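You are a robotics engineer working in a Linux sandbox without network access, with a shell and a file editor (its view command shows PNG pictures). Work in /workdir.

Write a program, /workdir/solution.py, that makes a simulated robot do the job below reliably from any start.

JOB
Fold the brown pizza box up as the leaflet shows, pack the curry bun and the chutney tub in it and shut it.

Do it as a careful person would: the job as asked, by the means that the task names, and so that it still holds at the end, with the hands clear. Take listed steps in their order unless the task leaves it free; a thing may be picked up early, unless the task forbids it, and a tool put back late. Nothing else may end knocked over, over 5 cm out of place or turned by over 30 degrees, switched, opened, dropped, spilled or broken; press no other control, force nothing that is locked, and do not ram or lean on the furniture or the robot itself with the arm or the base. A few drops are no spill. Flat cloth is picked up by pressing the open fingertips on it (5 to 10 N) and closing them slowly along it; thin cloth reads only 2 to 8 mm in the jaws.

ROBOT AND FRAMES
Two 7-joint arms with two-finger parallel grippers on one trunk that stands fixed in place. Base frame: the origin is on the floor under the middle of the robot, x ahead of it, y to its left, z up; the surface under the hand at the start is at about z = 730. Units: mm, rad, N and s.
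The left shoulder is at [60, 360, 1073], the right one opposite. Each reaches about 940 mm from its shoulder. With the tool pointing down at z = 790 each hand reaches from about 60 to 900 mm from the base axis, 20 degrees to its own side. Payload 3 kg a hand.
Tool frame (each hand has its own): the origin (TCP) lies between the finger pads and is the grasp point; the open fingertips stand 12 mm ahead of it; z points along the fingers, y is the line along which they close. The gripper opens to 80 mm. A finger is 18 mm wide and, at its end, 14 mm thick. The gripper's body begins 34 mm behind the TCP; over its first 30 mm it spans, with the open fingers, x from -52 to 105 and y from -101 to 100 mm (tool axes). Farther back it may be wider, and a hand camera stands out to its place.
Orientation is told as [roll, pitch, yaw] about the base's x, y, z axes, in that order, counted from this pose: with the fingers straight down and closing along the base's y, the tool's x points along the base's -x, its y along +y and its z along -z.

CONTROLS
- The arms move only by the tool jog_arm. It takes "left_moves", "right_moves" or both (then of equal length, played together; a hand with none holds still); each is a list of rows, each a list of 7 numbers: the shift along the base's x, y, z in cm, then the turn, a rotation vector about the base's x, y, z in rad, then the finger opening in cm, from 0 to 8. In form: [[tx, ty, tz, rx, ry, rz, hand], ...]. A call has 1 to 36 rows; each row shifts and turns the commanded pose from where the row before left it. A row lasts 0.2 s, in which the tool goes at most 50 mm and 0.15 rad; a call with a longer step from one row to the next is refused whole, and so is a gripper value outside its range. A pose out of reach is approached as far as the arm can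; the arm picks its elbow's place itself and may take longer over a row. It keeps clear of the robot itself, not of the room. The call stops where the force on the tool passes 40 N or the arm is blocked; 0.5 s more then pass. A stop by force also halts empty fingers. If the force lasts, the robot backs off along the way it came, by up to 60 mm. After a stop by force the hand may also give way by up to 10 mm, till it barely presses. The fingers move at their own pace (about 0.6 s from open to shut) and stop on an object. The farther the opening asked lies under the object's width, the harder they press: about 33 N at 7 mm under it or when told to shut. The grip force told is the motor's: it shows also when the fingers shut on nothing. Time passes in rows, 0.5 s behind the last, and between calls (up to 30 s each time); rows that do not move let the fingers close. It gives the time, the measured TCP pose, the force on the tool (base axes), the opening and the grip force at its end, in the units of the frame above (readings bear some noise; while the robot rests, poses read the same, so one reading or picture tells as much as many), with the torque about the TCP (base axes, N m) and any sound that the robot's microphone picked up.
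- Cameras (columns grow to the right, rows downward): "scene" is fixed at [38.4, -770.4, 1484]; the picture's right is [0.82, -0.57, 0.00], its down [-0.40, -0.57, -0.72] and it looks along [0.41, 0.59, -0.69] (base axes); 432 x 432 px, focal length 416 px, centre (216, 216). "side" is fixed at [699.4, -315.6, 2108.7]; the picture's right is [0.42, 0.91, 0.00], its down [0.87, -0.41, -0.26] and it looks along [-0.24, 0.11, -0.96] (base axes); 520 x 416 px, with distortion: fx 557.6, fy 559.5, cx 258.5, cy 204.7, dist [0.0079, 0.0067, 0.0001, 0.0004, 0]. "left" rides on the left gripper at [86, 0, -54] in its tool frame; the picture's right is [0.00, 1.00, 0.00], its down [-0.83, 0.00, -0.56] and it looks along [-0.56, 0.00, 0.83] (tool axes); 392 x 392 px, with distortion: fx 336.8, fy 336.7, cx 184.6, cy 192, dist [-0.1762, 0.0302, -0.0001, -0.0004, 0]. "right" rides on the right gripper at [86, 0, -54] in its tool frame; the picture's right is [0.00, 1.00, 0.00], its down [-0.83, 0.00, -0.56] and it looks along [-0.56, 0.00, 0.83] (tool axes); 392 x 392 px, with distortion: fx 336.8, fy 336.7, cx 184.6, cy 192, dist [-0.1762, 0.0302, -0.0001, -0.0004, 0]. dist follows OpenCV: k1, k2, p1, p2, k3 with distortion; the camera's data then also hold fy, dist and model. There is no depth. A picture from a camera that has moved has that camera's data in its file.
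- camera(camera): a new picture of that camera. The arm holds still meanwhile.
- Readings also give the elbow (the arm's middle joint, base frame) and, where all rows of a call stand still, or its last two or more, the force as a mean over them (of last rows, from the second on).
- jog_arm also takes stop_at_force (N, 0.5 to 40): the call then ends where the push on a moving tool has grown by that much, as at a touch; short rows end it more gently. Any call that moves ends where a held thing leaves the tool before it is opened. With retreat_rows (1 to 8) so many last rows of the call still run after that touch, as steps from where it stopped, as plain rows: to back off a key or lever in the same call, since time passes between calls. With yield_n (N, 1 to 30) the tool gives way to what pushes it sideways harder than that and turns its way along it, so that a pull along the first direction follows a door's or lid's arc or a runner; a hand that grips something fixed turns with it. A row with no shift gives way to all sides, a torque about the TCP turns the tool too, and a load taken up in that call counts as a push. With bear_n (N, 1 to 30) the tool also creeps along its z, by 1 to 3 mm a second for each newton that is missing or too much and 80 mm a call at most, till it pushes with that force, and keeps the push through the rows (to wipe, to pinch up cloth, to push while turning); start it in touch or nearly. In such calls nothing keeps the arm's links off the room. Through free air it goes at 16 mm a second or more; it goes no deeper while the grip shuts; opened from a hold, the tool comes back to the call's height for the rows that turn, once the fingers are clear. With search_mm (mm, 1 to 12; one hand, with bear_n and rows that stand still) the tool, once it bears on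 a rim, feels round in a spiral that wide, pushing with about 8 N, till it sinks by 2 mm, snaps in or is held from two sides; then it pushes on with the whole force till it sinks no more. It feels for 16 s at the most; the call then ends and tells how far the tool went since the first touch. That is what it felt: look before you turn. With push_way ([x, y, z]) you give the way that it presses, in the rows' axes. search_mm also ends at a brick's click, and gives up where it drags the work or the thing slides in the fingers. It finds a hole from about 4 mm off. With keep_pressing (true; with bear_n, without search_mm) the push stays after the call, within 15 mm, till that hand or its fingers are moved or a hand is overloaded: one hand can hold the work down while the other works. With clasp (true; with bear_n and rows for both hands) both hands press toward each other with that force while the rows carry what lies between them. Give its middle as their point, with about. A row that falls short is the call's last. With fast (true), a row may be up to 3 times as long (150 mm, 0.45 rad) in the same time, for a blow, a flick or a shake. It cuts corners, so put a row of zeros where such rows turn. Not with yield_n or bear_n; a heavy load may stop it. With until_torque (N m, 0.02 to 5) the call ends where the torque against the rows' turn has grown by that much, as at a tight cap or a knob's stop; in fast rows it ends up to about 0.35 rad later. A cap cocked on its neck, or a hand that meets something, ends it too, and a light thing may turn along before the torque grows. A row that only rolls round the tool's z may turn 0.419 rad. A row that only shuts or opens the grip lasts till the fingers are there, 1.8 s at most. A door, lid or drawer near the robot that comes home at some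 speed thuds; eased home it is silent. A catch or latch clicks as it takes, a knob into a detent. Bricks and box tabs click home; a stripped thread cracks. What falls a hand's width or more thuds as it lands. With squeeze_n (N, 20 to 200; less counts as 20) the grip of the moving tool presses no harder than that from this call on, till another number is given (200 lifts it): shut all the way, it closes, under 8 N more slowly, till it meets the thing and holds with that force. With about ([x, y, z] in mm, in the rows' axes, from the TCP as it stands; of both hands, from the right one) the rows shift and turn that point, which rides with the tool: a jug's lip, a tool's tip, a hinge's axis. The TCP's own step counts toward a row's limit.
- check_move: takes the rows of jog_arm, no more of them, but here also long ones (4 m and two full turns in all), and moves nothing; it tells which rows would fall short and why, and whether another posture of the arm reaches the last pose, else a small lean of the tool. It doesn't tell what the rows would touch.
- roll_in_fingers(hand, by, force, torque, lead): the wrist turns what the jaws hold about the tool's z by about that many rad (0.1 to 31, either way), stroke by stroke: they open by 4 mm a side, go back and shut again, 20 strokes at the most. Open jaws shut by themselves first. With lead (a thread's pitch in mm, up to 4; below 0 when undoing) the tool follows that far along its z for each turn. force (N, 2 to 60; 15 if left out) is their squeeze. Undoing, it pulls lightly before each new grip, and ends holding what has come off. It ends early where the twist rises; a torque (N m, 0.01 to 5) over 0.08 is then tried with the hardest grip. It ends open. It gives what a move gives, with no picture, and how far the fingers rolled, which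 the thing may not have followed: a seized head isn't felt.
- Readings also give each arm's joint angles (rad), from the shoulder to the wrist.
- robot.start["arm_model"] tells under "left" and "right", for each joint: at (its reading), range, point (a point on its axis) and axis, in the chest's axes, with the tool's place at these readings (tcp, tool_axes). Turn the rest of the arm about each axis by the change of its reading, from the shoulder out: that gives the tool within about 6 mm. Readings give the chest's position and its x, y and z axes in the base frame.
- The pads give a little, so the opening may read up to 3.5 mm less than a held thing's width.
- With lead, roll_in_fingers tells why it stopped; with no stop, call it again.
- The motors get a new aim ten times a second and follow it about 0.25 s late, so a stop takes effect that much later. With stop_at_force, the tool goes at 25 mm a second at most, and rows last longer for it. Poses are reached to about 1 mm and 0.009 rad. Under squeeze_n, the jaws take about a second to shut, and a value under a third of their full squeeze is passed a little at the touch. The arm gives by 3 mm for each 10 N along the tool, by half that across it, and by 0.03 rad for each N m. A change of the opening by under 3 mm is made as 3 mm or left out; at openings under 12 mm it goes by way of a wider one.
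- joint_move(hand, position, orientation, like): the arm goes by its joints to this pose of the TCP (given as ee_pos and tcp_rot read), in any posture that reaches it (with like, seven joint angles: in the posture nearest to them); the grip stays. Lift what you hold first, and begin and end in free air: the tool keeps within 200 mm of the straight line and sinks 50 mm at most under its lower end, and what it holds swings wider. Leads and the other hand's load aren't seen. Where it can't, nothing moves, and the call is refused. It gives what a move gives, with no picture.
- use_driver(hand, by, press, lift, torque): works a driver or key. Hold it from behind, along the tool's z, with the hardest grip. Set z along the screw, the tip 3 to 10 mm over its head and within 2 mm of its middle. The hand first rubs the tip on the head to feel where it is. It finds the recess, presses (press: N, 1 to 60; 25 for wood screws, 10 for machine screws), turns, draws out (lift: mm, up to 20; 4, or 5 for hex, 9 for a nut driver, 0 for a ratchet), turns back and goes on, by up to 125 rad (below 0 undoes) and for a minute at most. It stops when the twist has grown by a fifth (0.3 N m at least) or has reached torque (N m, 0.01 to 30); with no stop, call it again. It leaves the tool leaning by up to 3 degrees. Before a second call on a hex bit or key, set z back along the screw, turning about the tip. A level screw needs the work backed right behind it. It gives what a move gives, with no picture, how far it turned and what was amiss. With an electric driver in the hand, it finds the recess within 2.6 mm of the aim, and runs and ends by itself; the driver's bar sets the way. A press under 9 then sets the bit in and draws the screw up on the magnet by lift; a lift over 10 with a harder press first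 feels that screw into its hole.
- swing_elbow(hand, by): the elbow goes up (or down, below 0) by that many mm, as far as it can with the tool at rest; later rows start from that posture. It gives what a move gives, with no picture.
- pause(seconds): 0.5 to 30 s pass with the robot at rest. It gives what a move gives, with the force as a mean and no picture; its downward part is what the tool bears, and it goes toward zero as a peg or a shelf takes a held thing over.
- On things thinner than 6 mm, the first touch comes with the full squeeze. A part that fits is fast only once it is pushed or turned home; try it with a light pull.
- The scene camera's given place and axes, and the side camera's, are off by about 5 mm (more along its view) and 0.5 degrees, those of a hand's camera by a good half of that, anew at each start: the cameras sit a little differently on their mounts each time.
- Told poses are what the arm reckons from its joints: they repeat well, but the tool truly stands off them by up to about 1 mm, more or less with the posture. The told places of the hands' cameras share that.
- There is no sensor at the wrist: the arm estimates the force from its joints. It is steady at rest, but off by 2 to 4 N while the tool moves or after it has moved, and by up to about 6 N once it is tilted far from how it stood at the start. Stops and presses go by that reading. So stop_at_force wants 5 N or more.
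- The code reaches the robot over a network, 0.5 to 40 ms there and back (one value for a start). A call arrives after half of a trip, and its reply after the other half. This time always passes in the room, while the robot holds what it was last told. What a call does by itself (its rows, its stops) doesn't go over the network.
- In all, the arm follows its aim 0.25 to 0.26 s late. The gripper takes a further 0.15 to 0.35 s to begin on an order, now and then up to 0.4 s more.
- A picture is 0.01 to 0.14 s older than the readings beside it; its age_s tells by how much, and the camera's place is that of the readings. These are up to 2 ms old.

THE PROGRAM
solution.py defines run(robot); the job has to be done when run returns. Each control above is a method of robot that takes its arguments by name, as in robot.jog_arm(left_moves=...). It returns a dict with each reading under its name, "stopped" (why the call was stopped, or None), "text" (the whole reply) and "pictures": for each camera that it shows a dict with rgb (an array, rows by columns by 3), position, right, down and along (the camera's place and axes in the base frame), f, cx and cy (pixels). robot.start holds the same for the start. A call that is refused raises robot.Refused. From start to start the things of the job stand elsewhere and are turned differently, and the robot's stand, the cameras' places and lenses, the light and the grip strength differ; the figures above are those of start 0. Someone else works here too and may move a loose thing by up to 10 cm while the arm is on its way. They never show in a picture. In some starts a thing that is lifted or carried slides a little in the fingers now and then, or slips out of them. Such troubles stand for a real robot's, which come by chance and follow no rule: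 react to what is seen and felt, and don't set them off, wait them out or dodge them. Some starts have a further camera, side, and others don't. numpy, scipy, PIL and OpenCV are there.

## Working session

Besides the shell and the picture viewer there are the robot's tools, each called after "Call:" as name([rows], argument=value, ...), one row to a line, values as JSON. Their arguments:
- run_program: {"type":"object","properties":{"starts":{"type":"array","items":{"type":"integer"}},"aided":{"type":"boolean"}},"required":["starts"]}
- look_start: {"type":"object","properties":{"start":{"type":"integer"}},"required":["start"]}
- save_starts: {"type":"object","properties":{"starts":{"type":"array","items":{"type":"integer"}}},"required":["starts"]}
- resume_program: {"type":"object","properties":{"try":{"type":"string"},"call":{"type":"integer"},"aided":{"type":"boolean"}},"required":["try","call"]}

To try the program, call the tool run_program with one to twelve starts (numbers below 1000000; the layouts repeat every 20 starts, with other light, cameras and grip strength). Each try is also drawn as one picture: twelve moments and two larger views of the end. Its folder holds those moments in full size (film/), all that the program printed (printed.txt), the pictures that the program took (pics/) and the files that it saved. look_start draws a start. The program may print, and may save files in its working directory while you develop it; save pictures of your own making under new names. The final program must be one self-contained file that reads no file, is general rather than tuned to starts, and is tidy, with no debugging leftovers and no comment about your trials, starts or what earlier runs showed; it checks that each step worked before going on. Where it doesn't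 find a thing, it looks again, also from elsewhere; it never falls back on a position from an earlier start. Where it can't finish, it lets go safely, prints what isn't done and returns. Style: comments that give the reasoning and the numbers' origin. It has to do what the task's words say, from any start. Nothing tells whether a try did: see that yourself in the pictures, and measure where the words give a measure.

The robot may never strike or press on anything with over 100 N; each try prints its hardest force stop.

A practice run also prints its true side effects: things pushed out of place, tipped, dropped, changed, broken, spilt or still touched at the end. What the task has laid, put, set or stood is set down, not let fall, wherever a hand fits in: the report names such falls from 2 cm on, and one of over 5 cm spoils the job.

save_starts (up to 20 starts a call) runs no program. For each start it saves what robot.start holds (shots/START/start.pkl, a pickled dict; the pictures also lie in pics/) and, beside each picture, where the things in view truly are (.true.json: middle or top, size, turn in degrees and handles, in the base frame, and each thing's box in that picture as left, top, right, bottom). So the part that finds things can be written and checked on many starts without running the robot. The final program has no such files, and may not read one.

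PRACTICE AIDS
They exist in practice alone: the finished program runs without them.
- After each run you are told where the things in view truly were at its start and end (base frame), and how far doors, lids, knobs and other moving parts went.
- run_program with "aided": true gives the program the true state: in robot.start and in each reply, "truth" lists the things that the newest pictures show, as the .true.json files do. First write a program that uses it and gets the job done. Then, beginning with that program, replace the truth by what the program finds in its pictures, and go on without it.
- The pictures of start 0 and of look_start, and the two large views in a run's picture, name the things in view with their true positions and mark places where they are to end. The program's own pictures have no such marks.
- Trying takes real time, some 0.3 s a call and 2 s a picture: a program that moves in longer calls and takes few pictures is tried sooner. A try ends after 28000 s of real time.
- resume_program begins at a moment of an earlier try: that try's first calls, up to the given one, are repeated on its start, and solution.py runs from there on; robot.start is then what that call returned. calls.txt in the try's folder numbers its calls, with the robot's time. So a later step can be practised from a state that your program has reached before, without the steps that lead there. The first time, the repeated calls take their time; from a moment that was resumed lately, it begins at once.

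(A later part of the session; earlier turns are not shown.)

```bash
cd /workdir; head -c 29000 src/e_job.py
```

```text
class Edge:
    """The free edge of a panel, and the hand that works on it with its jaws closing across the crease."""

    def __init__(self, panel, hand, crease, outward, depth):
        self.panel, self.hand, self.depth = panel, hand, depth
        self.crease, self.outward = vec(*crease, 0), vec(*outward, 0)
        self.upright = ACROSS[hand] if outward[0] else DOWN

    def at(self, out, up):
        """The place so far out from the crease and up from the table."""
        return self.crease + out * self.outward + vec(0, 0, up)

    def rolled(self, degrees):
        """Tool axes with the outer finger raised."""
        return cv2.Rodrigues(np.cross(self.outward, (0, 0, 1)) * math.radians(degrees))[0] @ self.upright

    def hook(self, out, up):
        """The open hand with the inner corner of its outer finger there, rolled to keep the other off the card."""
        return self.at(out - 39.5, up + 2.3), self.rolled(-2.5)

    def span(self, out, up, opening, down):
        """The hand with that corner there and its inner finger on the card, aimed down mm lower to press. The
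        wrist gives by 2 degrees under that press."""
        roll = math.degrees(math.asin((up - CARD) / (opening + FINGER_THICK)))
        c, s = cos_sin(roll)
        return self.at(out - c * opening / 2, up - s * opening / 2 - down), self.rolled(roll + np.clip(up / 2.5, 0, 2))

    def against(self, angle, overlap=0.0):
        """Out and up for that corner when the panel stands at the angle and the finger reaches overlap mm past its
        edge: at first the edge lies on the finger's pad, from 110 degrees on the corner on the panel's face."""
        c, s = cos_sin(angle)
        pad_c, pad_s = cos_sin(max(angle, 90 + angle / 5.5))
        return vec(self.depth * c + CARD / 2 * s - overlap * pad_c, self.depth * s + CARD / 2 * (1 - c) - overlap * pad_s)


def on_lid(back_wall, lid, along, u=0.0, inside=0.0):
    """A place on the lid's outer face, along mm from its crease, with back wall and lid at these angles."""
    turn, shift = Box({'back wall': back_wall, 'lid': lid}).frames()['lid']
    return turn @ vec(u, LID_V - along, inside) + shift - vec(0, 0, TABLE_Z)


def check(condition, trouble):
    if not condition:
        raise Failed(trouble)


# --------------------------------------------------------------------------------------- the job

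class Job:
    TRIES = 4
    HOME = {LEFT: (470, 60, 200), RIGHT: (480, -400, 200)}      # free air with room for a joint move
    REST_V = {LEFT: 170, RIGHT: -300}       # a hand waits over its own end of the blank
    BEST_SPOT = vec(450, -100)      # both arms are at ease over the blank here
    VIEW_HEIGHT = 170               # from here a camera takes in the blank's whole width

    def __init__(self, robot):
        self.robot = robot
        self.hands = Hands(robot)
        self.cameras = {LEFT: Camera(), RIGHT: Camera()}
        self.box = Box()
        self.spot = None        # where the box is to be folded
        self.last_seen = {}     # of bun and tub
        self.held = None        # hand and v at which the box is pressed down

    def steps(self):
        return [('find the blank', self.survey),
                ('fold the near side up', lambda: self.fold_side(NEAR)),
                ('move the blank to free room', self.move_box),
                ('fold the far side up', lambda: self.fold_side(FAR)),
                ('fold the back ears in', lambda: self.fold_ears(BACK, 150)),
                ('fold the front ears in', lambda: self.fold_ears(FRONT, 105)),
                ('fold the front wall up', self.fold_front_wall),
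                ('lock the inner wall', self.lock_inner_wall),
                ('set the back ears', lambda: self.fold_ears(BACK, 165, dwell=8)),
                ('fold the near wing', lambda: self.fold_wing(NEAR)),
                ('fold the far wing', lambda: self.fold_wing(FAR)),
                ('fold the flap', self.fold_flap),
                ('raise back wall and lid', self.raise_lid),
                ('pack the curry bun', lambda: self.pack(BUN)),
                ('pack the chutney tub', lambda: self.pack(TUB)),
                ('shut the box', self.shut)]

    def work(self):
        steps = self.steps()
        for done, (name, step) in enumerate(steps):
            if not self.attempt(name, step):
                print('Not done:', '; '.join(name for name, _ in steps[done:]))
                return
        print('The box is folded, packed and shut.')

    def attempt(self, name, step):
        for tried in range(self.TRIES):
            try:
                if tried:
                    self.find_again()
                step()
                return True
            except (Failed, self.robot.Refused) as trouble:
                print(f'Could not {name}: {trouble}')
                self.let_go()
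        return False

    def let_go(self):
        """Opens jaws that hold something and lifts both hands off the work."""
        hands, self.held = self.hands, None
        for hand in (LEFT, RIGHT):
            for _ in range(self.TRIES):
                try:
                    if hands.force(hand)[2] > 6:        # fingers that open under a press jar the arm
                        hands.shift(hand, 0, 0, hands.force(hand)[2] / 2.5, step=3)
                    if 1.5 < hands.opening(hand) < OPEN - 3:
                        hands.jaws(hand, OPEN)
                    u, v, w = hands.tip(hand)
                    hands.fly(hand, hands.reachable(hand, (u, v, max(w, 110))), step=20)
                    break
                except (Failed, self.robot.Refused) as trouble:
                    print(f'The {hand} hand could not draw back: {trouble}')

    # ---- looking

    def picture(self, hand):
        data = self.robot.camera(camera=hand)['pictures'][hand]
        return Picture(self.cameras[hand], data, [
            (*self.hands.pose(each), hand_blocks(self.hands.opening(each), each == hand)) for each in (LEFT, RIGHT)])

    def believe(self, box):
        self.box = box
        self.hands.set_frame(*box.place)

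    def fit(self, box, pictures, changed=None):
        """changed gives panels with the range of angles they may stand at; other folded ones may have crept.
        The place is fitted first, or a small shift of the box is taken for a large turn of a panel."""
        changed = changed or {}
        choices = [[{name: angle} for angle in range(low, high + 1, 4)] for name, (low, high) in changed.items()]
        loose = {'x': 6, 'y': 6, 'yaw': 2}
        box, _ = fit_box(sweep(box, pictures, choices), pictures, loose, reaches=(16, 8))
        loose.update({name: 10 if name in changed else 3 for name in PANELS if name in changed or box[name]})
        box, share = fit_box(sweep(box, pictures, choices), pictures, loose, reaches=(8, 4, 3))
        check(share > 0.35, 'the box is not seen where it was')
        self.believe(box)

    def look(self, hands, changed=None):
        self.fit(self.box, [self.picture(hand) for hand in hands], changed)

    def view(self, hand, v, height=VIEW_HEIGHT, u=0):
        return self.hands.reachable(hand, (u, v, height), spare=30), ACROSS[hand]

    def look_from(self, hand, v, changed=None, u=0, height=VIEW_HEIGHT):
        """Looks with one hand from there and with the other, unless it holds the box, from where it waits."""
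        views = {hand: self.view(hand, v, height, u)}
        if not self.held:
            views[OTHER[hand]] = self.view(OTHER[hand], self.REST_V[OTHER[hand]])
        self.hands.fly_together(views)
        self.look(views, changed)

    def go_home(self):
        hands = self.hands
        hands.set_frame(0, 0, 0)
        hands.fly_together({hand: hands.reachable(hand, (*hands.tip(hand)[:2], 200)) for hand in self.HOME})
        hands.fly_together(self.HOME)
        for hand, place in self.HOME.items():
            hands.take_posture(hand, place, ACROSS[hand])
        hands.set_frame(*self.box.place)

    def survey(self):
        """Finds the blank, the things and free room from high up, and learns the cameras' true places from
        the blank's outline seen from several sides."""
        hands, pictures = self.hands, []
        hands.set_frame(0, 0, 0)
        tool = turn_y(24) @ DOWN        # the cameras then look nearly straight down
        for left_y, right_y in ((300, -90), (60, -370)):
            hands.fly_together({LEFT: ((430, left_y, 320), tool), RIGHT: ((430, right_y, 320), tool)})
            pictures += [self.picture(LEFT), self.picture(RIGHT)]
        box, share = fit_box(TopView(pictures).find_box(Box()), pictures, {'x': 20, 'y': 20, 'yaw': 5})
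        check(share > 0.2, 'no blank is in view')
        for thing in (BUN, TUB):
            self.last_seen[thing] = next((place for place in map(thing.find, pictures) if place is not None), None)

        self.believe(box)
        self.go_home()
        views = []
        for left_v, right_v, height in ((120, -150, self.VIEW_HEIGHT), (150, -240, 100)):
            hands.fly_together({LEFT: self.view(LEFT, left_v, height), RIGHT: self.view(RIGHT, right_v, height)})
            views += [self.picture(LEFT), self.picture(RIGHT)]
        box, share = fit_box(box, pictures + views, {'x': 20, 'y': 20, 'yaw': 5}, list(self.cameras.values()))
        check(share > 0.45, 'the blank is not seen alike from all sides')
        self.believe(box)
        top = TopView(pictures)
        self.spot = self.free_spot(top.clutter(box), top.table_edge())

    def free_spot(self, clutter, table_edge):
        """The place for the box, squared up to the robot, that leaves the hands room all round it. It goes little
        to the right, where the pictures end."""
        best = vec(self.BEST_SPOT[0], max(self.BEST_SPOT[1], self.box['y']))

        def cost(spot):
            low, high = spot + (-150, -375), spot + (170, 215)
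            intrusion = np.minimum(clutter - low, high - clutter).min(axis=1)
            return 20 * intrusion.max(initial=0) + np.linalg.norm(spot - best)

        return min((vec(x, y) for x in np.arange(max(table_edge + 105, 380), 540, 5)
                    for y in self.box['y'] + np.arange(-80, 140, 5)), key=cost)

    def find_again(self):
        """After a mishap: looks from both ends for the box as it was last folded."""
        if self.spot is None:
            return
        self.go_home()
        self.hands.fly_together({LEFT: self.view(LEFT, 150, 240), RIGHT: self.view(RIGHT, -230, 240)})
        pictures, box = [self.picture(LEFT), self.picture(RIGHT)], self.box
        for reach in (120, 40, 15):
            choices = [[{name: box[name] + scale * by} for by in np.linspace(-reach, reach, 17)]
                       for name, scale in (('x', 1), ('y', 1), ('yaw', 0.3))]
            box = sweep(box, pictures, choices + [self.lid_choice()])
        self.fit(box, pictures)

    def lid_choice(self):
        """How back wall and lid may stand: once the flap is folded, anyhow."""
        if not self.box['flap']:
            return [{}]
        return [{'back wall': wall, 'lid': lid} for wall in range(0, 91, 6) for lid in range(0, wall + 7, 6)]

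    # ---- holding and moving the box

    def descend(self, hand, tip, tool):
        """Brings the open hand down from over the walls to the place."""
        self.hands.fly(hand, *[self.hands.reachable(hand, (*tip[:2], w)) for w in (75, 48) if w > tip[2]], tip,
                       tool=tool, grip=OPEN, step=30)

    def rise(self, hand):
        """Takes the hand up over the walls."""
        u, v, w = self.hands.aimed_tip(hand)
        self.hands.fly(hand, *[self.hands.reachable(hand, (u, v, max(w, height))) for height in (48, 75)], step=25)

    def release(self):
        if self.held:
            hand, v = self.held
            self.held = None
            self.hands.fly(hand, self.hands.reachable(hand, (self.hands.aimed_tip(hand)[0], v, 70)))

    def hold(self, hand, v, force=24):
        """Presses the card onto the table with the open fingers."""
        if self.held != (hand, v):
            self.release()
            self.look_from(hand, v, height=90)
            u = np.clip(self.view(hand, v, 90)[0][0], 0, 22)        # farther out where the arm is cramped
            self.hands.fly(hand, (u, v, 12), step=30)
            self.hands.go(hand, (u, v, 4), (u, v, 1), step=2)
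            self.held = hand, v
            check(self.hands.press(hand, force) > force / 2, 'the holding hand meets nothing')

    def pinch_side(self, hand, sign, v, tool):
        """Takes a side between the jaws, which sets it upright."""
        hands = self.hands
        self.descend(hand, (sign * 92, v, 14), tool)
        hands.go(hand, (sign * 92, v, 9), (sign * BASE_U, v, 9), step=3)
        hands.jaws(hand, 0, rows=5, squeeze_n=35)
        check(1 < hands.opening(hand) < 8, 'the side is not between the jaws')

    def unpinch(self, hand):
        self.hands.jaws(hand, OPEN)
        self.rise(hand)

    def move_box(self):
        """Slides the box to the free spot by its near side."""
        hands, goal = self.hands, vec(*self.spot, 0)
        for _ in range(self.TRIES):
            if (np.abs(self.box.place - goal) < (12, 15, 3)).all():
                return
            self.pinch_side(LEFT, NEAR, 0, ACROSS[LEFT])
            start = self.box.place
            self.believe(self.box.but(zip(Box.PLACE, goal)))
            hands.fly(RIGHT, self.view(RIGHT, self.REST_V[RIGHT]))
            hands.set_frame(0, 0, 0)
            hands.go(LEFT, *[(turn_z(yaw) @ vec(-BASE_U, 0, 9) + (x, y, 0), turn_z(yaw) @ ACROSS[LEFT])
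                             for x, y, yaw in np.linspace(start, goal, 13)[1:]], step=15)
            hands.set_frame(*goal)
            self.unpinch(LEFT)
            self.look_from(LEFT, 110)
        raise Failed('the box does not follow the hand')

    # ---- folding

    def set_beside(self, edge, push):
        """Stands the outer finger on the table beside a flat panel and slides it push mm against the cut edge.
        Gives how much higher than reckoned the table is there."""
        hands, hand, depth = self.hands, edge.hand, edge.depth
        self.descend(hand, *edge.hook(depth + 7, 8))
        hands.go(hand, *[edge.hook(depth + 6, up) for up in (2.5, *np.arange(1.6, -2.1, -0.9))], step=3)
        level = np.clip(hands.tip(hand)[2] - edge.hook(0, 0)[0][2], -1, 1)
        hands.go(hand, edge.hook(depth + 6, level + 0.7), edge.hook(depth - push, level + 0.7), step=2.5)
        return level

    def press_card(self, edge, out, up, force):
        """Lowers the open hand till its inner finger presses on the card; gives how far under that it is aimed."""
        self.hands.go(edge.hand, edge.span(out, up, OPEN, 2), step=2)
        self.hands.press(edge.hand, force)
        return edge.span(out, up, OPEN, 0)[0][2] - self.hands.aimed_tip(edge.hand)[2]

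    def pinch_up(self, edge):
        """The inner finger presses on the card while the jaws keep closing: its friction presses the outer one
        against the edge, and as the hand rolls, that takes the edge up to 42 degrees."""
        hands, hand = self.hands, edge.hand
        self.set_beside(edge, 2)
        down = self.press_card(edge, edge.depth, 0, 22)     # gives 13 N on the edge; the crease needs 5 to 7 N of lift
        angles = (0, 0, 0, 4.3, 8.6, 13, 18, 23, 29, 35, 42)
        grips = 76.5 - 3.1 * np.arange(len(angles))     # the jaws ignore steps under 3 mm, and lag by about 7
        try:
            hands.go(hand, *[edge.span(*edge.against(angle), min(grip + 7, OPEN), down + angle / 24)
                             for angle, grip in zip(angles, grips)], grip=grips, squeeze_n=200)
            held = hands.grip_force(hand) > 3
        except Failed:      # a slip may stop the call
            held = False
        if held:
            tip, tool = edge.span(*edge.against(26), grips[-1] + 4, down)
            hands.go(hand, (tip, tool), (tip + (0, 0, down + 2), tool), (tip + (0, 0, down + 4) + 7 * edge.outward, tool),
                     step=2.5)
        else:
            hands.shift(hand, 0, 0, down + 6, step=6)
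        self.rise(hand)

    def drag_up(self, edge):
        """For an edge too far from its crease for the jaws: with the card held down, the finger is pressed against
        it by the arm and takes it up by friction."""
        hands, hand = self.hands, edge.hand
        level = self.set_beside(edge, 3.5)
        hands.go(hand, edge.hook(edge.depth - 3.5, level - 1.5), edge.hook(edge.depth - 8, level - 1.5),
                 edge.hook(edge.depth - 8, 10), step=2.5)
        hands.go(hand, *[edge.hook(*(edge.depth - 8, edge.depth - 2) * vec(*cos_sin(angle)) + (0.7, 0))
                         for angle in range(12, 43, 6)], step=6)
        hands.go(hand, edge.hook(edge.depth + 6, 45), edge.hook(edge.depth + 6, 80), step=20)

    def pry(self, edge, lift, view_v, least):
        """Gets a flat panel to stay off the table by the least angle. A crease keeps about 0.56 of what it is bent
        past 10 degrees, so even a lift that slips leaves the edge a little up for the next one."""
        for _ in range(8):
            if self.box[edge.panel] >= least:
                return
            lift(edge)
            self.look_from(edge.hand, view_v, {edge.panel: (0, 28)})
        raise Failed('its edge does not come off the table')

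    def fold_over(self, edge, top, overlap, dwell=0):
        """The inner finger stays pressed on the card, while the closing jaws and the rolling hand take the outer one
        round the crease to the angle top. The edge sticks to the pad up to 80 degrees; only then can the finger
        slide down to the given overlap, which keeps the gripper's body off the card."""
        hands, hand, rest = self.hands, edge.hand, self.box[edge.panel]
        angles = np.linspace(rest, top, 60)
        overlaps = np.interp(angles, (80, 115), (min(edge.against(rest)[1] - 1, overlap), overlap))
        eased = np.clip((angles - rest) / 25, 0, 1)
        way = np.array([edge.against(*each) for each in zip(angles, overlaps)]) - np.outer(2 + 1.5 * eased, (1, 0))
        out, up = way[0]
        self.descend(hand, *edge.hook(out + 8, up + 7))
        hands.go(hand, edge.span(out + 8, up + 1, OPEN, -1), edge.span(out, up + 1, OPEN, -1), step=2.5)
        down = self.press_card(edge, out, up, 16)
        # The inner finger slides 5 mm at first, which keeps the outer one hard on the edge.
        spots = out - math.sqrt((OPEN + FINGER_THICK) ** 2 - (up - CARD) ** 2) + 5 * eased
        widths = np.hypot(way[:, 0] - spots, way[:, 1] - CARD) - FINGER_THICK
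        openings = np.linspace(OPEN, widths[-1], int((OPEN - widths[-1]) / 3.1) + 1)
        stops = [edge.span(*(np.interp(-opening, -widths, column) for column in way.T), opening, down) for opening in openings]
        hands.go(hand, *stops, grip=np.maximum(openings - 6.2, openings[-1] - 3.1), squeeze_n=200)
        if dwell:
            hands.wait(dwell)
        back = [index for index in range(len(stops) - 2, -1, -1) if np.interp(-openings[index], -widths, angles) > top / 2 - 5]
        hands.go(hand, *[stops[index] for index in back], grip=openings[back] + 6.2)
        hands.shift(hand, 0, 0, down + 3, step=6)
        hands.go(hand, hands.aimed_tip(hand) + 4 * edge.outward + (0, 0, 25), grip=OPEN, step=8)
        self.rise(hand)

    def fold_side(self, sign):
        edge = Edge(('side', sign), LEFT, (sign * BASE_U, 0), (sign, 0), SIDE_DEEP)
        self.look_from(LEFT, 100)
        self.pry(edge, self.pinch_up, 100, 13)
        self.fold_over(edge, 122, 22, dwell=20)
        self.look_from(LEFT, 130, {edge.panel: (0, 90)}, u=80 * sign)       # from the middle, 50 degrees look like none
        check(self.box[edge.panel] > 50, 'it does not stay up')

    def fold_ears(self, end, top, dwell=0):
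        """The outer finger of the half open hand sweeps each ear round its crease, 36 mm out from it."""
        hands, hand, grip = self.hands, LEFT if end == FRONT else RIGHT, 50
        if end == FRONT:
            self.hold(RIGHT, -64)
        else:
            self.hold(LEFT, 64 if self.box['front wall'] else 112, force=18)
        height = 25
        hands.fly(hand, hands.reachable(hand, (0, end * 170, 75)), (0, end * 170, height), tool=ACROSS[hand], grip=grip)
        for sign in (FAR, NEAR):
            slope = 1 / math.tan(math.radians(self.box['side', sign] + 5))
            roll = turn_y(-7 * sign)    # takes the wrist away from the leaflet, or from the right shoulder

            def against(angle, gap=0.0):
                c, s = cos_sin(angle)
                clear = FINGER_THICK / 2 * abs(c) + FINGER_WIDE / 2 * abs(s) + CARD / 2 + gap
                u, v = BASE_U + 30 * slope - 36 * s + clear * c, SIDE_V + 36 * c + clear * s
                tip = vec(sign * u, end * v, height + 22 * slope * s) - roll[:, 0] * sign * (grip + FINGER_THICK) / 2
                return tip, roll @ leaning(hand, min(angle / 8, 14))

            def beyond(stop):
                (u, _, w), _ = stop
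                return (u, end * 170, w), roll @ ACROSS[hand]

            first = max(self.box['ear', sign, end] - 25, 0)
            hands.go(hand, beyond(against(first, 14)), against(first, 14), step=30)
            hands.go(hand, *map(against, np.linspace(first, top, 11)), step=15)
            if dwell:
                hands.wait(dwell)
            hands.go(hand, *map(against, range(top - 15, 44, -15)), against(45, 10), beyond(against(45, 10)), step=20)
        hands.go(hand, hands.reachable(hand, (0, end * 170, 75)))
        ears = [('ear', sign, end) for sign in (FAR, NEAR)]
        self.believe(self.box.but(dict.fromkeys(ears, 0.63 * (top - 30) + 1.5 * dwell)))
        self.look_from(hand, 130 * end, dict.fromkeys(ears, (0, 110)))
        check(min(self.box[ear] for ear in ears) > 35, 'an ear still stands out')

    def fold_front_wall(self):
        """Front wall, wall top and inner wall go up as one, pushed with the side of the shut fingers."""
        hands, edge = self.hands, Edge('front wall', LEFT, (0, BASE_V), (0, 1), FRONT_EDGE_V - BASE_V)

        def paddle(out, up, lean=0.0):
            return edge.at(out + FINGER_WIDE / 2, up), leaning(LEFT, lean)

        def pushing(angle):
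            """The fingers reach 15 mm past the edge."""
            return paddle(*edge.against(angle, 15) - (5 * max(cos_sin(angle)[0], 0), 0), max(angle - 50, 0) / 4)

        self.hold(RIGHT, -64)
        self.pry(edge, self.drag_up, 170, 5)
        rest = self.box['front wall']
        out = edge.against(rest)[0]
        hands.fly(LEFT, paddle(out + 8, 120), paddle(out + 8, 8), grip=0, step=30)
        hands.go(LEFT, paddle(out + 5, 2), paddle(out - 3, 2), *[pushing(angle) for angle in range(20, 111, 10) if angle > rest],
                 step=6)
        hands.go(LEFT, *map(pushing, (100, 85, 70)), paddle(78, 70), paddle(78, 130), step=20)
        self.look_from(LEFT, 170, {'front wall': (0, 90)})
        check(self.box['front wall'] > 30, 'it does not stay up')

    def lock_inner_wall(self):
        """The rear finger pushes the inner wall over the ears and down, the jaws press it against the front
        wall till its tabs are in their slots. Meanwhile the right hand sets one side after the other
        upright, so that its ear gets between the two walls."""
        hands = self.hands
        self.release()
        self.pinch_side(RIGHT, FAR, -65, leaning(RIGHT, 15))
        hands.shift(RIGHT, 0, 0, -7, step=2)
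        hands.fly(LEFT, (0, 215, 110), (0, 215, 45), tool=DOWN, grip=30)
        roof = ((169, 50), (149, 62), (129, 72), (114, 76), (103, 71), (95, 64), (90, 57), (87, 52))
        hands.go(LEFT, *[(0, v, w) for v, w in roof], step=6)
        hands.shift(RIGHT, 0, 0, 7, step=3)
        self.unpinch(RIGHT)
        self.pinch_side(RIGHT, NEAR, -65, leaning(RIGHT, 15))
        hands.go(LEFT, (0, 83, 45), (0, 81, 38), (0, 80, 30), (0, 80, 10), step=3)
        self.unpinch(RIGHT)
        hands.go(LEFT, (0, 80, 5.5), step=2)
        self.seat_tabs()
        self.believe(self.box.but({'front wall': 90, 'wall top': 82, 'inner wall': 98, ('side', FAR): 88,
                                   ('side', NEAR): 88, ('ear', FAR, FRONT): 90, ('ear', NEAR, FRONT): 90}))
        walls = dict.fromkeys(('front wall', ('side', FAR), ('side', NEAR)), (45, 95))
        self.look_from(RIGHT, -130, walls)
        check(min(self.box[name] for name in walls) > 80, 'the walls spring open')

    def seat_tabs(self):
        """With the jaws round the two walls: squeezes them together, which brings the tabs over their slots,
        and draws the inner one down till they catch. A push on the wall's top then clicks them home."""
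        hands, clicks = self.hands, self.hands.clicks
        for _ in range(self.TRIES + 1):
            hands.go(LEFT, *[(0, 85, 5.5)] * 8, grip=0, squeeze_n=200, step=2)
            check(hands.opening(LEFT) < 13, 'the two walls do not come together')      # three layers are 9 mm
            hands.jaws(LEFT, 0, squeeze_n=20)       # so that the layers can slide on each other
            hands.press(LEFT, 21)
            hands.go(LEFT, (0, 85, 5), step=3)
            hands.jaws(LEFT, 20, rows=5)
            if not self.holds():        # a wall that springs back pushes the jaws open
                break
        else:
            raise Failed('the tabs do not catch')
        hands.shift(LEFT, 0, 0, 60, step=20)
        for u in (0, -45, 45):
            hands.fly(LEFT, (u, 88, 56), grip=0)
            hands.go(LEFT, (u, 88, WALL_TOP - 1), step=2)
            firm = hands.press(LEFT, 22) > 15 and abs(hands.tip(LEFT)[2] - WALL_TOP) < 3
            hands.go(LEFT, (u, 88, 65), step=10)
            check(firm, 'the wall has sprung open')
            if hands.clicks >= clicks + 2:
                return

    def fold_wing(self, sign):
        """A wing has to stand square by itself to pass inside the side: it is pressed nearly flat for a while."""
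        edge = Edge(('wing', sign), RIGHT, (sign * WING_U, -235), (sign, 0), WING_DEEP)
        self.release()
        self.look_from(RIGHT, -330)
        self.pry(edge, self.pinch_up, -330, 11)
        self.fold_over(edge, 160, 9, dwell=20)
        self.look_from(RIGHT, -330, {edge.panel: (0, 110)}, u=75 * sign)
        check(self.box[edge.panel] > 82, 'it springs back too far')

    def fold_flap(self):
        """The flap has to stay about 15 degrees short of square: its spring is what holds the lid shut."""
        edge = Edge('flap', RIGHT, (0, FLAP_V), (0, -1), FLAP_DEEP)
        self.look_from(RIGHT, -350)
        self.pry(edge, self.pinch_up, -350, 11)
        self.fold_over(edge, 145, 9)
        self.hands.fly_together({LEFT: self.view(LEFT, 100), RIGHT: (self.view(RIGHT, -260, u=-40)[0], DOWN)})     # along the crease
        self.look([LEFT, RIGHT], {'flap': (0, 110)})
        check(self.box['flap'] > 55, 'it springs back too far')

    def raise_lid(self):
        """The lid is lifted by its far wing till it stays off the table, then pushed upright from behind."""
        hands = self.hands
        self.hold(LEFT, 55, force=16)
        if self.box['back wall'] < 12:
            def by_wing(angle):
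                return on_lid(angle, 0, 127, WING_U, 13.5), leaning(RIGHT, 15 - 0.8 * angle)

            tip, tool = by_wing(0)
            hands.fly(RIGHT, tip + (0, -13, 50), tool=tool, grip=30)
            hands.go(RIGHT, tip, step=15)
            hands.jaws(RIGHT, 0, rows=5, squeeze_n=20)
            check(1 < hands.opening(RIGHT) < 8, 'the wing is not between the jaws')
            hands.go(RIGHT, *map(by_wing, (*range(5, 71, 6), *range(64, 21, -7))), step=25)
            hands.jaws(RIGHT, 30)
            hands.shift(RIGHT, *hands.aimed_tool(RIGHT)[:, 2] * -50)
            self.look_from(RIGHT, -300, {'back wall': (0, 45)})
            check(self.box['back wall'] > 12, 'the lid falls back onto the table')

        tool = leaning(RIGHT, 30)

        def behind(angle):
            return on_lid(min(angle, 90), max(angle - 90, 0), 160) - turn_x(30) @ vec(0, FINGER_WIDE / 2, 0)

        first = self.box['back wall'] - 4
        hands.fly(RIGHT, behind(first) + (0, -50, 90), behind(first) + (0, -45, 0), tool=tool, grip=0)
        hands.go(RIGHT, *map(behind, np.linspace(first, 103, 13)), step=20)
        hands.wait(30)
        hands.go(RIGHT, *map(behind, np.linspace(95, 35, 8)), behind(35) + (0, -40, 0), behind(35) + (0, -40, 60), step=25)
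        self.release()
        self.look_from(RIGHT, -320, {'back wall': (0, 80)}, height=200)
        check(self.box['back wall'] > 30, 'the back wall does not stay up')

    # ---- packing

    def search(self, thing):
        """Looks where the thing was last seen, then round there, then all over the left hand's part of the table."""
        hands, last = self.hands, self.last_seen[thing]
        views = [(x, y, 260) for y in (120, 320, -100) for x in (400, 600)]
        if last is not None:
     
```

```bash
cd /workdir; tail -c +28900 src/e_job.py; cat mk; cat lg; cat tmp/study2.py
```

```text
iews = [(x, y, 260) for y in (120, 320, -100) for x in (400, 600)]
        if last is not None:
            views = [(*last[:2], 150), (*last[:2], 260)] + views
        hands.set_frame(0, 0, 0)
        for x, y, height in views:
            # Its camera stands 86 mm aside and looks 34 degrees inward: this brings the place between the fingers.
            hands.fly(LEFT, hands.reachable(LEFT, (x, y - 20 + 0.25 * height, height)), tool=ACROSS[LEFT], grip=OPEN)
            place = thing.find(self.picture(LEFT))
            if place is not None:
                return place
        raise Failed('it is nowhere to be seen')

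    def hover(self, thing, place):
        """Comes close over the thing, jaws across it, till a last look finds it still there. Gives its frame."""
        hands = self.hands
        for _ in range(4):
            yaw = (place[3] + 135) % 180 - 135 if thing is BUN else 0      # least turn to how it goes into the box
            hands.set_frame(*place[:2], yaw)
            hands.fly(LEFT, (20, 0, 85), tool=DOWN, grip=72)
            seen = thing.find(self.picture(LEFT))
            if seen is not None and np.linalg.norm(seen[:2] - place[:2]) < 15:
                frame = *seen[:2], yaw + ((seen[3] - yaw + 90) % 180 - 90 if thing is BUN else 0)
                hands.set_frame(*frame)
                self.last_seen[thing] = seen
                return frame
            place = self.search(thing) if seen is None else seen
        raise Failed('it does not lie still')

    def in_tray(self, thing, place):
        """Whether the thing stands on the base, clear of where wings and flap come down."""
        u, v, _ = turn_z(-self.box['yaw']) @ (place[:3] - vec(self.box['x'], self.box['y'], 0))
        extent = np.linalg.norm(turn_z(place[3] - self.box['yaw']) * thing.half_axes, axis=1)
        return abs(u) + extent[0] < 76 and -84 < v - extent[1] and v + extent[1] < 72 and place[2] < 12

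    def take(self, thing):
        """Takes the thing that lies under the hand, and gives the height of its foot."""
        hands = self.hands
        hands.fly(LEFT, (0, 0, 50), tool=DOWN)
        foot = hands.touch_down(LEFT)       # on the board, the table or the card
        check(foot < BOARD + 6, 'a finger meets it from above')
        hands.go(LEFT, (0, 0, foot + 4.5), step=3)
        hands.jaws(LEFT, 56, squeeze_n=20)
        for width in (thing.grip, thing.grip - 3.2):
            hands.jaws(LEFT, width)
            for _ in range(4):      # jaws that take a soft thing for a rigid one press on for a moment, then come back
                hands.wait(1)
                if hands.opening(LEFT) > width - 1:
                    break
            if self.holds(least=0.9):
                return foot
        raise Failed('the jaws close on nothing')

    def holds(self, least=0.6):
        """Empty jaws read under 0.3 N. The reading is noisy, so a low one is taken again."""
        for _ in range(3):
            if self.hands.grip_force(LEFT) > least:
                return True
            self.hands.wait(0.5)
        return False

    def carry(self, tip, **options):
        """So light a grip may be told as lost when it is not."""
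        for _ in range(self.TRIES):
            try:
                self.hands.fly(LEFT, tip, **options)
                break
            except Failed as trouble:
                if LOST not in str(trouble) or not self.holds():
                    raise
        else:
            raise Failed('the hand does not get there with it')
        check(self.holds(), 'it has slipped out of the jaws')

    def bring(self, frame, spot, tool, over_foot):
        """Lifts what the hand holds well over the walls and sets its foot down on the spot."""
        height = WALL_TOP + 20 + over_foot
        self.carry((*self.hands.tip(LEFT)[:2], height), step=10)
        self.hands.set_frame(*frame)
        self.carry((*spot[:2], height), tool=tool, step=20)
        self.carry(vec(*spot) + (0, 0, over_foot + 5), step=10)
        self.carry(vec(*spot) + (0, 0, over_foot), step=2)

    def pack(self, thing):
        """The bun goes lengthwise into the near half, the tub beside it: both stay clear of wings and flap."""
        hands = self.hands
        u, tool = (-24, ACROSS[LEFT]) if thing is BUN else (40, DOWN)
        place = self.search(thing)
        if self.in_tray(thing, place):
            return
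        source = self.hover(thing, place)
        foot = self.take(thing)
        over_foot = hands.tip(LEFT)[2] - foot
        try:
            self.bring(self.box.place, (u, -5, CARD), tool, over_foot)
        except Failed:
            if self.holds():
                self.bring(source, (0, 0, foot), DOWN, over_foot)
            raise
        hands.jaws(LEFT, 62, rows=4)
        hands.go(LEFT, (u, -5, 90), step=20)
        hands.fly(LEFT, self.view(LEFT, 30, 150), grip=OPEN)
        picture = self.picture(LEFT)
        self.fit(self.box, [picture, self.picture(RIGHT)])
        place = self.last_seen[thing] = thing.find(picture)
        check(place is not None and self.in_tray(thing, place), 'it does not lie inside the tray')

    # ---- shutting

    def shut(self):
        """The front finger of the open right hand brings the lid over. The left fingertips first keep the tray
        from sliding, then bend the flap in behind the front wall."""
        hands = self.hands
        back_wall, first = self.box['back wall'], self.box['back wall'] + self.box['lid'] - 7

        def pushing(angle):
            """angle counts back wall and lid together. The finger backs toward the crease to make room."""
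            wall = min(back_wall + angle - first - 7, 90)
            along, lean = np.interp(angle, (110, 145, 160), (160, 87, 76)), np.interp(angle, (130, 160), (30, 20))
            corner = OPEN / 2 + FINGER_THICK * (180 - angle > lean)
            return on_lid(wall, angle - wall, along) - turn_x(lean) @ vec(0, corner, 0), turn_x(lean) @ DOWN

        hands.fly(LEFT, ((0, 170, 130), DOWN), ((0, 170, 130), ACROSS[RIGHT]), ((0, 125, 70), turn_x(-60) @ ACROSS[RIGHT]),
                  grip=0)
        hands.go(LEFT, (0, 96, 45), step=8)
        tip, tool = pushing(first)
        hands.fly(RIGHT, tip + (0, -50, 70), tip + (0, -25, 0), tool=tool, grip=OPEN)
        hands.go(RIGHT, *map(pushing, np.linspace(first, 150, 20)), step=15)
        hands.go(RIGHT, *map(pushing, (160, 166)), step=3, stop_at_force=12)        # a wing that lands on a side stops it
        hands.go(LEFT, (0, 112, 45), (0, 112, 56.5), (0, 95, 56.5), step=8)
        hands.go(LEFT, (0, 83, 56.5), step=2)
        hands.go(RIGHT, pushing(172), step=1)
        hands.go(LEFT, (0, 125, 58), step=5)
        hands.go(RIGHT, pushing(180), step=1, stop_at_force=20)
        hands.shift(RIGHT, 0, -4, 15, step=5)
        hands.fly(RIGHT, (0, -110, 130), step=20)
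        hands.fly(LEFT, ((0, 170, 130), ACROSS[RIGHT]), ((0, 170, 150), DOWN))
        self.believe(self.box.but({'back wall': 89, 'lid': 91, 'flap': 88}))
        hands.fly_together({LEFT: self.view(LEFT, 200, 110), RIGHT: self.view(RIGHT, -200, 110)})
        pictures = [self.picture(LEFT), self.picture(RIGHT)]
        self.fit(sweep(self.box, pictures, [self.lid_choice()]), pictures, {'lid': (0, 96)})
        check(self.box['lid'] > 86, 'the lid does not stay down')


def run(robot):
    Job(robot).work()
#!/usr/bin/env python3
"""mk final | mk [trust=1] [until=word] [tries=n] [run=057_start4 after=word] [extra=file]"""
import sys, glob, pickle, base64, os
os.chdir('/workdir')
src = ''.join(open(f).read() for f in sorted(glob.glob('src/*.py')))
if sys.argv[1:] != ['final']:
    o = dict(a.split('=') for a in sys.argv[1:])
    src += open('dev/wrap.py').read() + f"TRUST = {o.get('trust', 0)}; UNTIL = {o.get('until', '').replace('_', ' ')!r}; TRIES = {o.get('tries', 0)}\n"
    if 'run' in o:
        d = sorted(glob.glob(f"runs/{o['run']}*"))[0]; f, = glob.glob(f"{d}/state_*{o['after']}*.pkl"); b = open(f, 'rb').read()
        print('resume', d[5:], 'call', pickle.loads(b)['n'])
        src += f'STATE = _pickle.loads(_b64.b64decode({base64.b64encode(b)!r}))\n'
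    else: src += 'STATE = None\n'
    src += open('dev/devjob.py').read()
    if 'extra' in o: src += open(o['extra']).read()
open('solution.py', 'w').write(src); compile(src, 'solution.py', 'exec')
#!/bin/bash
# lg run [pattern]: the log without picture lines and without the resting other hand
d=/workdir/runs/$1; [ -d $d ] || d=$(ls -d /workdir/runs/$1* | tail -1); grep -v " cam " $d/log.txt | grep -E "${2:-.}" | cut -c1-${3:-200}; grep -A12 Traceback $d/printed.txt; true

def _setup(self):
    self.robot.truth.update({t['name']: t for t in self.robot.start['truth']})
    self.believe(Box(zip(Box.PLACE, self.true_box().place))); self.go_home()
    self.hands.fly_together({LEFT: self.view(LEFT, 170), RIGHT: self.view(RIGHT, -300)}); self.picture(RIGHT)
    self.spot = self.box.place[:2]
def _sync(self):
    self.believe(self.box.but(zip(Box.PLACE, self.true_box().place)))
def _try(f):
    try: f(); return 'ok'
    except Failed as e: return 'STOP ' + str(e)[11:18] + str(e)[30:90].replace('the force on the tool', 'F')
def _noedge(self):
    H = self.hands
    def down(N):
        H.fly(RIGHT, (0, -200, 8), grip=OPEN, tool=ACROSS[RIGHT]); H.go(RIGHT, (0, -200, 4), (0, -200, 1), step=2); H.press(RIGHT, N); return H.force(RIGHT)
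    def up(): H.shift(RIGHT, 0, 0, 16, step=6); _sync(self)
    for by in (12, -12):
        F = down(20); p = self.true_box().place
        r = _try(lambda: H.shift(RIGHT, by, 0, 0, step=1.5)); F1 = H.force(RIGHT); H.wait(3)
        log('@@ drag', by, F, F1, H.force(RIGHT), self.true_box().place - p, r); up()
    for N, kw in ((22, {}), (32, {}), (32, {'squeeze_n': 20}), (15, {'stop_at_force': 6}), (15, {'stop_at_force': 12}), (15, {'stop_at_force': 6, 'squeeze_n': 20}), (22, {'bear_n': 22})):
        out = []
        for _ in range(3):
            F = down(N); tip = H.aimed_tip(RIGHT)
            out.append('%.0f ' % np.linalg.norm(F) + _try(lambda: H.go(RIGHT, *[tip + (0, 0.05 * i, 0) for i in range(1, 7)], grip=76.5 - 3.1 * np.arange(6), **{'squeeze_n': 200, **kw})) + ' g%.0f/%.0f' % (H.opening(RIGHT), H.grip_force(RIGHT)))
            up()
        log('@@ close', N, kw, out)
def _edge(self, variants, rounds):
    H = self.hands
    for r in range(rounds):
        for name, (N, lag, hover, squeeze) in variants.items():
            out = []
            for sign in (FAR, NEAR):
                _sync(self); p = self.box.place
                edge = Edge(('wing', sign), RIGHT, (sign * WING_U, -200), (sign, 0), WING_DEEP); depth = edge.depth
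                H.fly(RIGHT, edge.hook(depth + 7, 10), grip=OPEN, step=25)
                H.go(RIGHT, *[edge.hook(depth + 6, up) for up in (2.5, 0.5)], edge.hook(depth - 1, 0.5), step=2.5)
                down = self.press_card(edge, depth - 1, hover, N); F = H.force(RIGHT)
                grips = 76.5 - 3.1 * np.arange(5)
                res = _try(lambda: H.go(RIGHT, *[edge.span(depth - 1, hover, min(g + lag, OPEN), down) for g in grips], grip=grips, squeeze_n=squeeze))
                out.append('F(%.0f %.0f %.0f) %s F(%.0f %.0f %.0f) g%.0f d%.0f' % (F @ edge.outward, F[1], F[2], res[:12], H.force(RIGHT) @ edge.outward, *H.force(RIGHT)[1:], H.grip_force(RIGHT), sign * (self.true_box().place - p)[0]))
                H.shift(RIGHT, 0, 0, down + 8, step=6)
            log('@@', name, ' | '.join(out))
def _exp(self):
    x = self.box['x']
    if x > 455: _noedge(self)
    elif x > 435: _edge(self, {'lag7': (22, 7, 0, 200), 'lag2': (22, 2, 0, 200), 'lag7hov': (22, 7, 2.0, 200), 'lag2hov': (22, 2, 2.0, 200)}, 3)
    else: _edge(self, {'lag7sq': (22, 7, 0, 20), 'lag2sq': (22, 2, 0, 20), 'lag7hovsq': (22, 7, 2.0, 20), 'lag2hovsq': (22, 2, 2.0, 20)}, 3)
Job.steps = lambda self: [('setup', lambda: _setup(self)), ('exp', lambda: _exp(self))]
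```

View /workdir/start0/pics/000_scene.png

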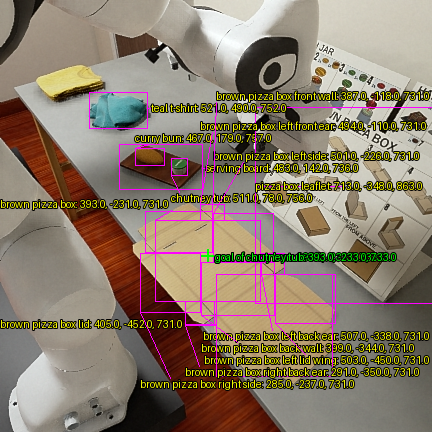

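```bash
cd /workdir; ls runs | tail -30; ls tmp | head -100; ls dev; cat dev/ed.py; cat src/c_things.py
```

```text
062_start6
063_start13
064_start13
065_start13
066_start13
067_start13
068_start13
069_start13
070_start13
071_start13
072_start13
073_start13
074_start13
075_start13
076_start13
077_start13
078_start10
078_start11
078_start18
078_start3
079_start13
080_start10
080_start13
080_start18
080_start3
081_start13
081_start3
082_start12
082_start4
082_start9
a.png
b.png
bitebase.py
e1.py
e2.py
extra.py
lockbase.py
log.txt
mos.py
p.py
r.py
r020.png
r022.png
reach.py
reach2.py
s0.png
scenes0.png
scenes1.png
src_bak1
src_bak2
study.py
study2.py
t1.py
t10.py
t11.py
t12.py
t2.py
t3.py
t4.py
t5.py
t6.py
t7.py
t8.py
t9.py
tab.py
top.py
b0.py
b1.py
b2.py
devjob.py
e1.py
e2.py
e3.py
e4.py
ed.py
lib0.py
lib1.py
lib2.py
mk.py
off.py
p1.py
vis.py
wrap.py
x1.py
x2.py
x3.py
def edit(f, *pairs):
    f = '/workdir/' + f; s = open(f).read()
    for a, b in pairs:
        assert s.count(a) == 1, (s.count(a), a)
        s = s.replace(a, b)
    open(f, 'w').write(s)
def between(f, a, b, new):
    """replaces from the start of a up to the start of b"""
    f = '/workdir/' + f; s = open(f).read(); assert s.count(a) == 1, (s.count(a), a)
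    i = s.index(a); j = s.index(b, i + 1); open(f, 'w').write(s[:i] + new + s[j:])


# ------------------------------------------------------------------------------- the bun and the tub

def bun_coloured(rgb):
    """The crust has hardly any blue; board and card have over half as much as green, the floor little green."""
    red, green, blue = np.moveaxis(rgb, -1, 0)
    return (blue < 0.47 * green) & (green > 0.52 * red) & (green < 0.92 * red) & (green > 30)


def lid_coloured(rgb):
    red, green, blue = np.moveaxis(rgb, -1, 0)
    return (green > 1.15 * red + 5) & (green > 1.12 * blue + 5)


class Thing:
    """A thing to pack. Its coloured part is close to an ellipsoid with the given half axes (the first one
    the longest), whose middle stands that high over the thing's foot. grip is the opening that holds it."""

    def __init__(self, name, coloured, half_axes, middle, grip):
        self.name, self.coloured, self.half_axes, self.middle, self.grip = name, coloured, vec(*half_axes), middle, grip

    def find(self, picture):
        """Foot (x, y, height over the table) and yaw of the patch that has the thing's shape, or None."""
        mask = self.coloured(cv2.GaussianBlur(picture.rgb, (0, 0), 1.0)).astype(np.uint8)
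        mask = cv2.morphologyEx(mask, cv2.MORPH_OPEN, np.ones((3, 3)))
        fits = []
        for contour in cv2.findContours(mask, cv2.RETR_EXTERNAL, cv2.CHAIN_APPROX_NONE)[0]:
            if cv2.contourArea(contour) > 250:
                # Glare bites notches out of the patch: only points on its hull are on the true outline.
                hull, pixels = cv2.convexHull(contour), contour[:, 0].astype(float)
                pixels = pixels[[cv2.pointPolygonTest(hull, tuple(pixel), True) < 1.5 for pixel in pixels]]
                rays = picture.rays(pixels)
                own = picture.within(pixels, 2) & ~picture.hidden(rays)
                if own.sum() > 0.6 * cv2.arcLength(hull, True) / 1.1:
                    fits.append(self._fit(picture.view()[0], rays[own]))
        fits = [(miss, place) for miss, place in fits if miss < 0.03 and -25 < place[2] < 40]
        return min(fits, key=lambda fit: fit[0])[1] if fits else None

    def _fit(self, eye, rays):
        """Squeezed so that the ellipsoid is a ball of radius 1, each ray of the outline grazes it."""
        def misses(place):
            squeeze = turn_z(place[3]) / self.half_axes
            to_middle = (place[:3] + (0, 0, TABLE_Z + self.middle) - eye) @ squeeze
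            return np.linalg.norm(np.cross(unit(rays @ squeeze), to_middle), axis=1) - 1

        spots = eye[:2] + rays[:, :2] * (TABLE_Z + self.middle - eye[2]) / np.minimum(rays[:, 2:], -0.1)
        longest = np.linalg.eigh(np.cov(spots.T))[1][:, 1]
        guess = vec(*spots.mean(axis=0), 0, math.degrees(math.atan2(longest[1], longest[0])))
        fit = least_squares(misses, guess, loss='cauchy', f_scale=0.03, max_nfev=30)
        return np.median(np.abs(fit.fun)), fit.x


BOARD = 12.0        # thickness of the serving board
# Squeezed to 47.3 mm the bun pushes back with under 2 N, far from the 7 N that dent it. The tub is 43 mm
# across under its lid.
BUN = Thing('curry bun', bun_coloured, (50.5, 26, 15), 15, grip=47.3)
TUB = Thing('chutney tub', lid_coloured, (23.5, 23.5, 4), 27, grip=41)
```

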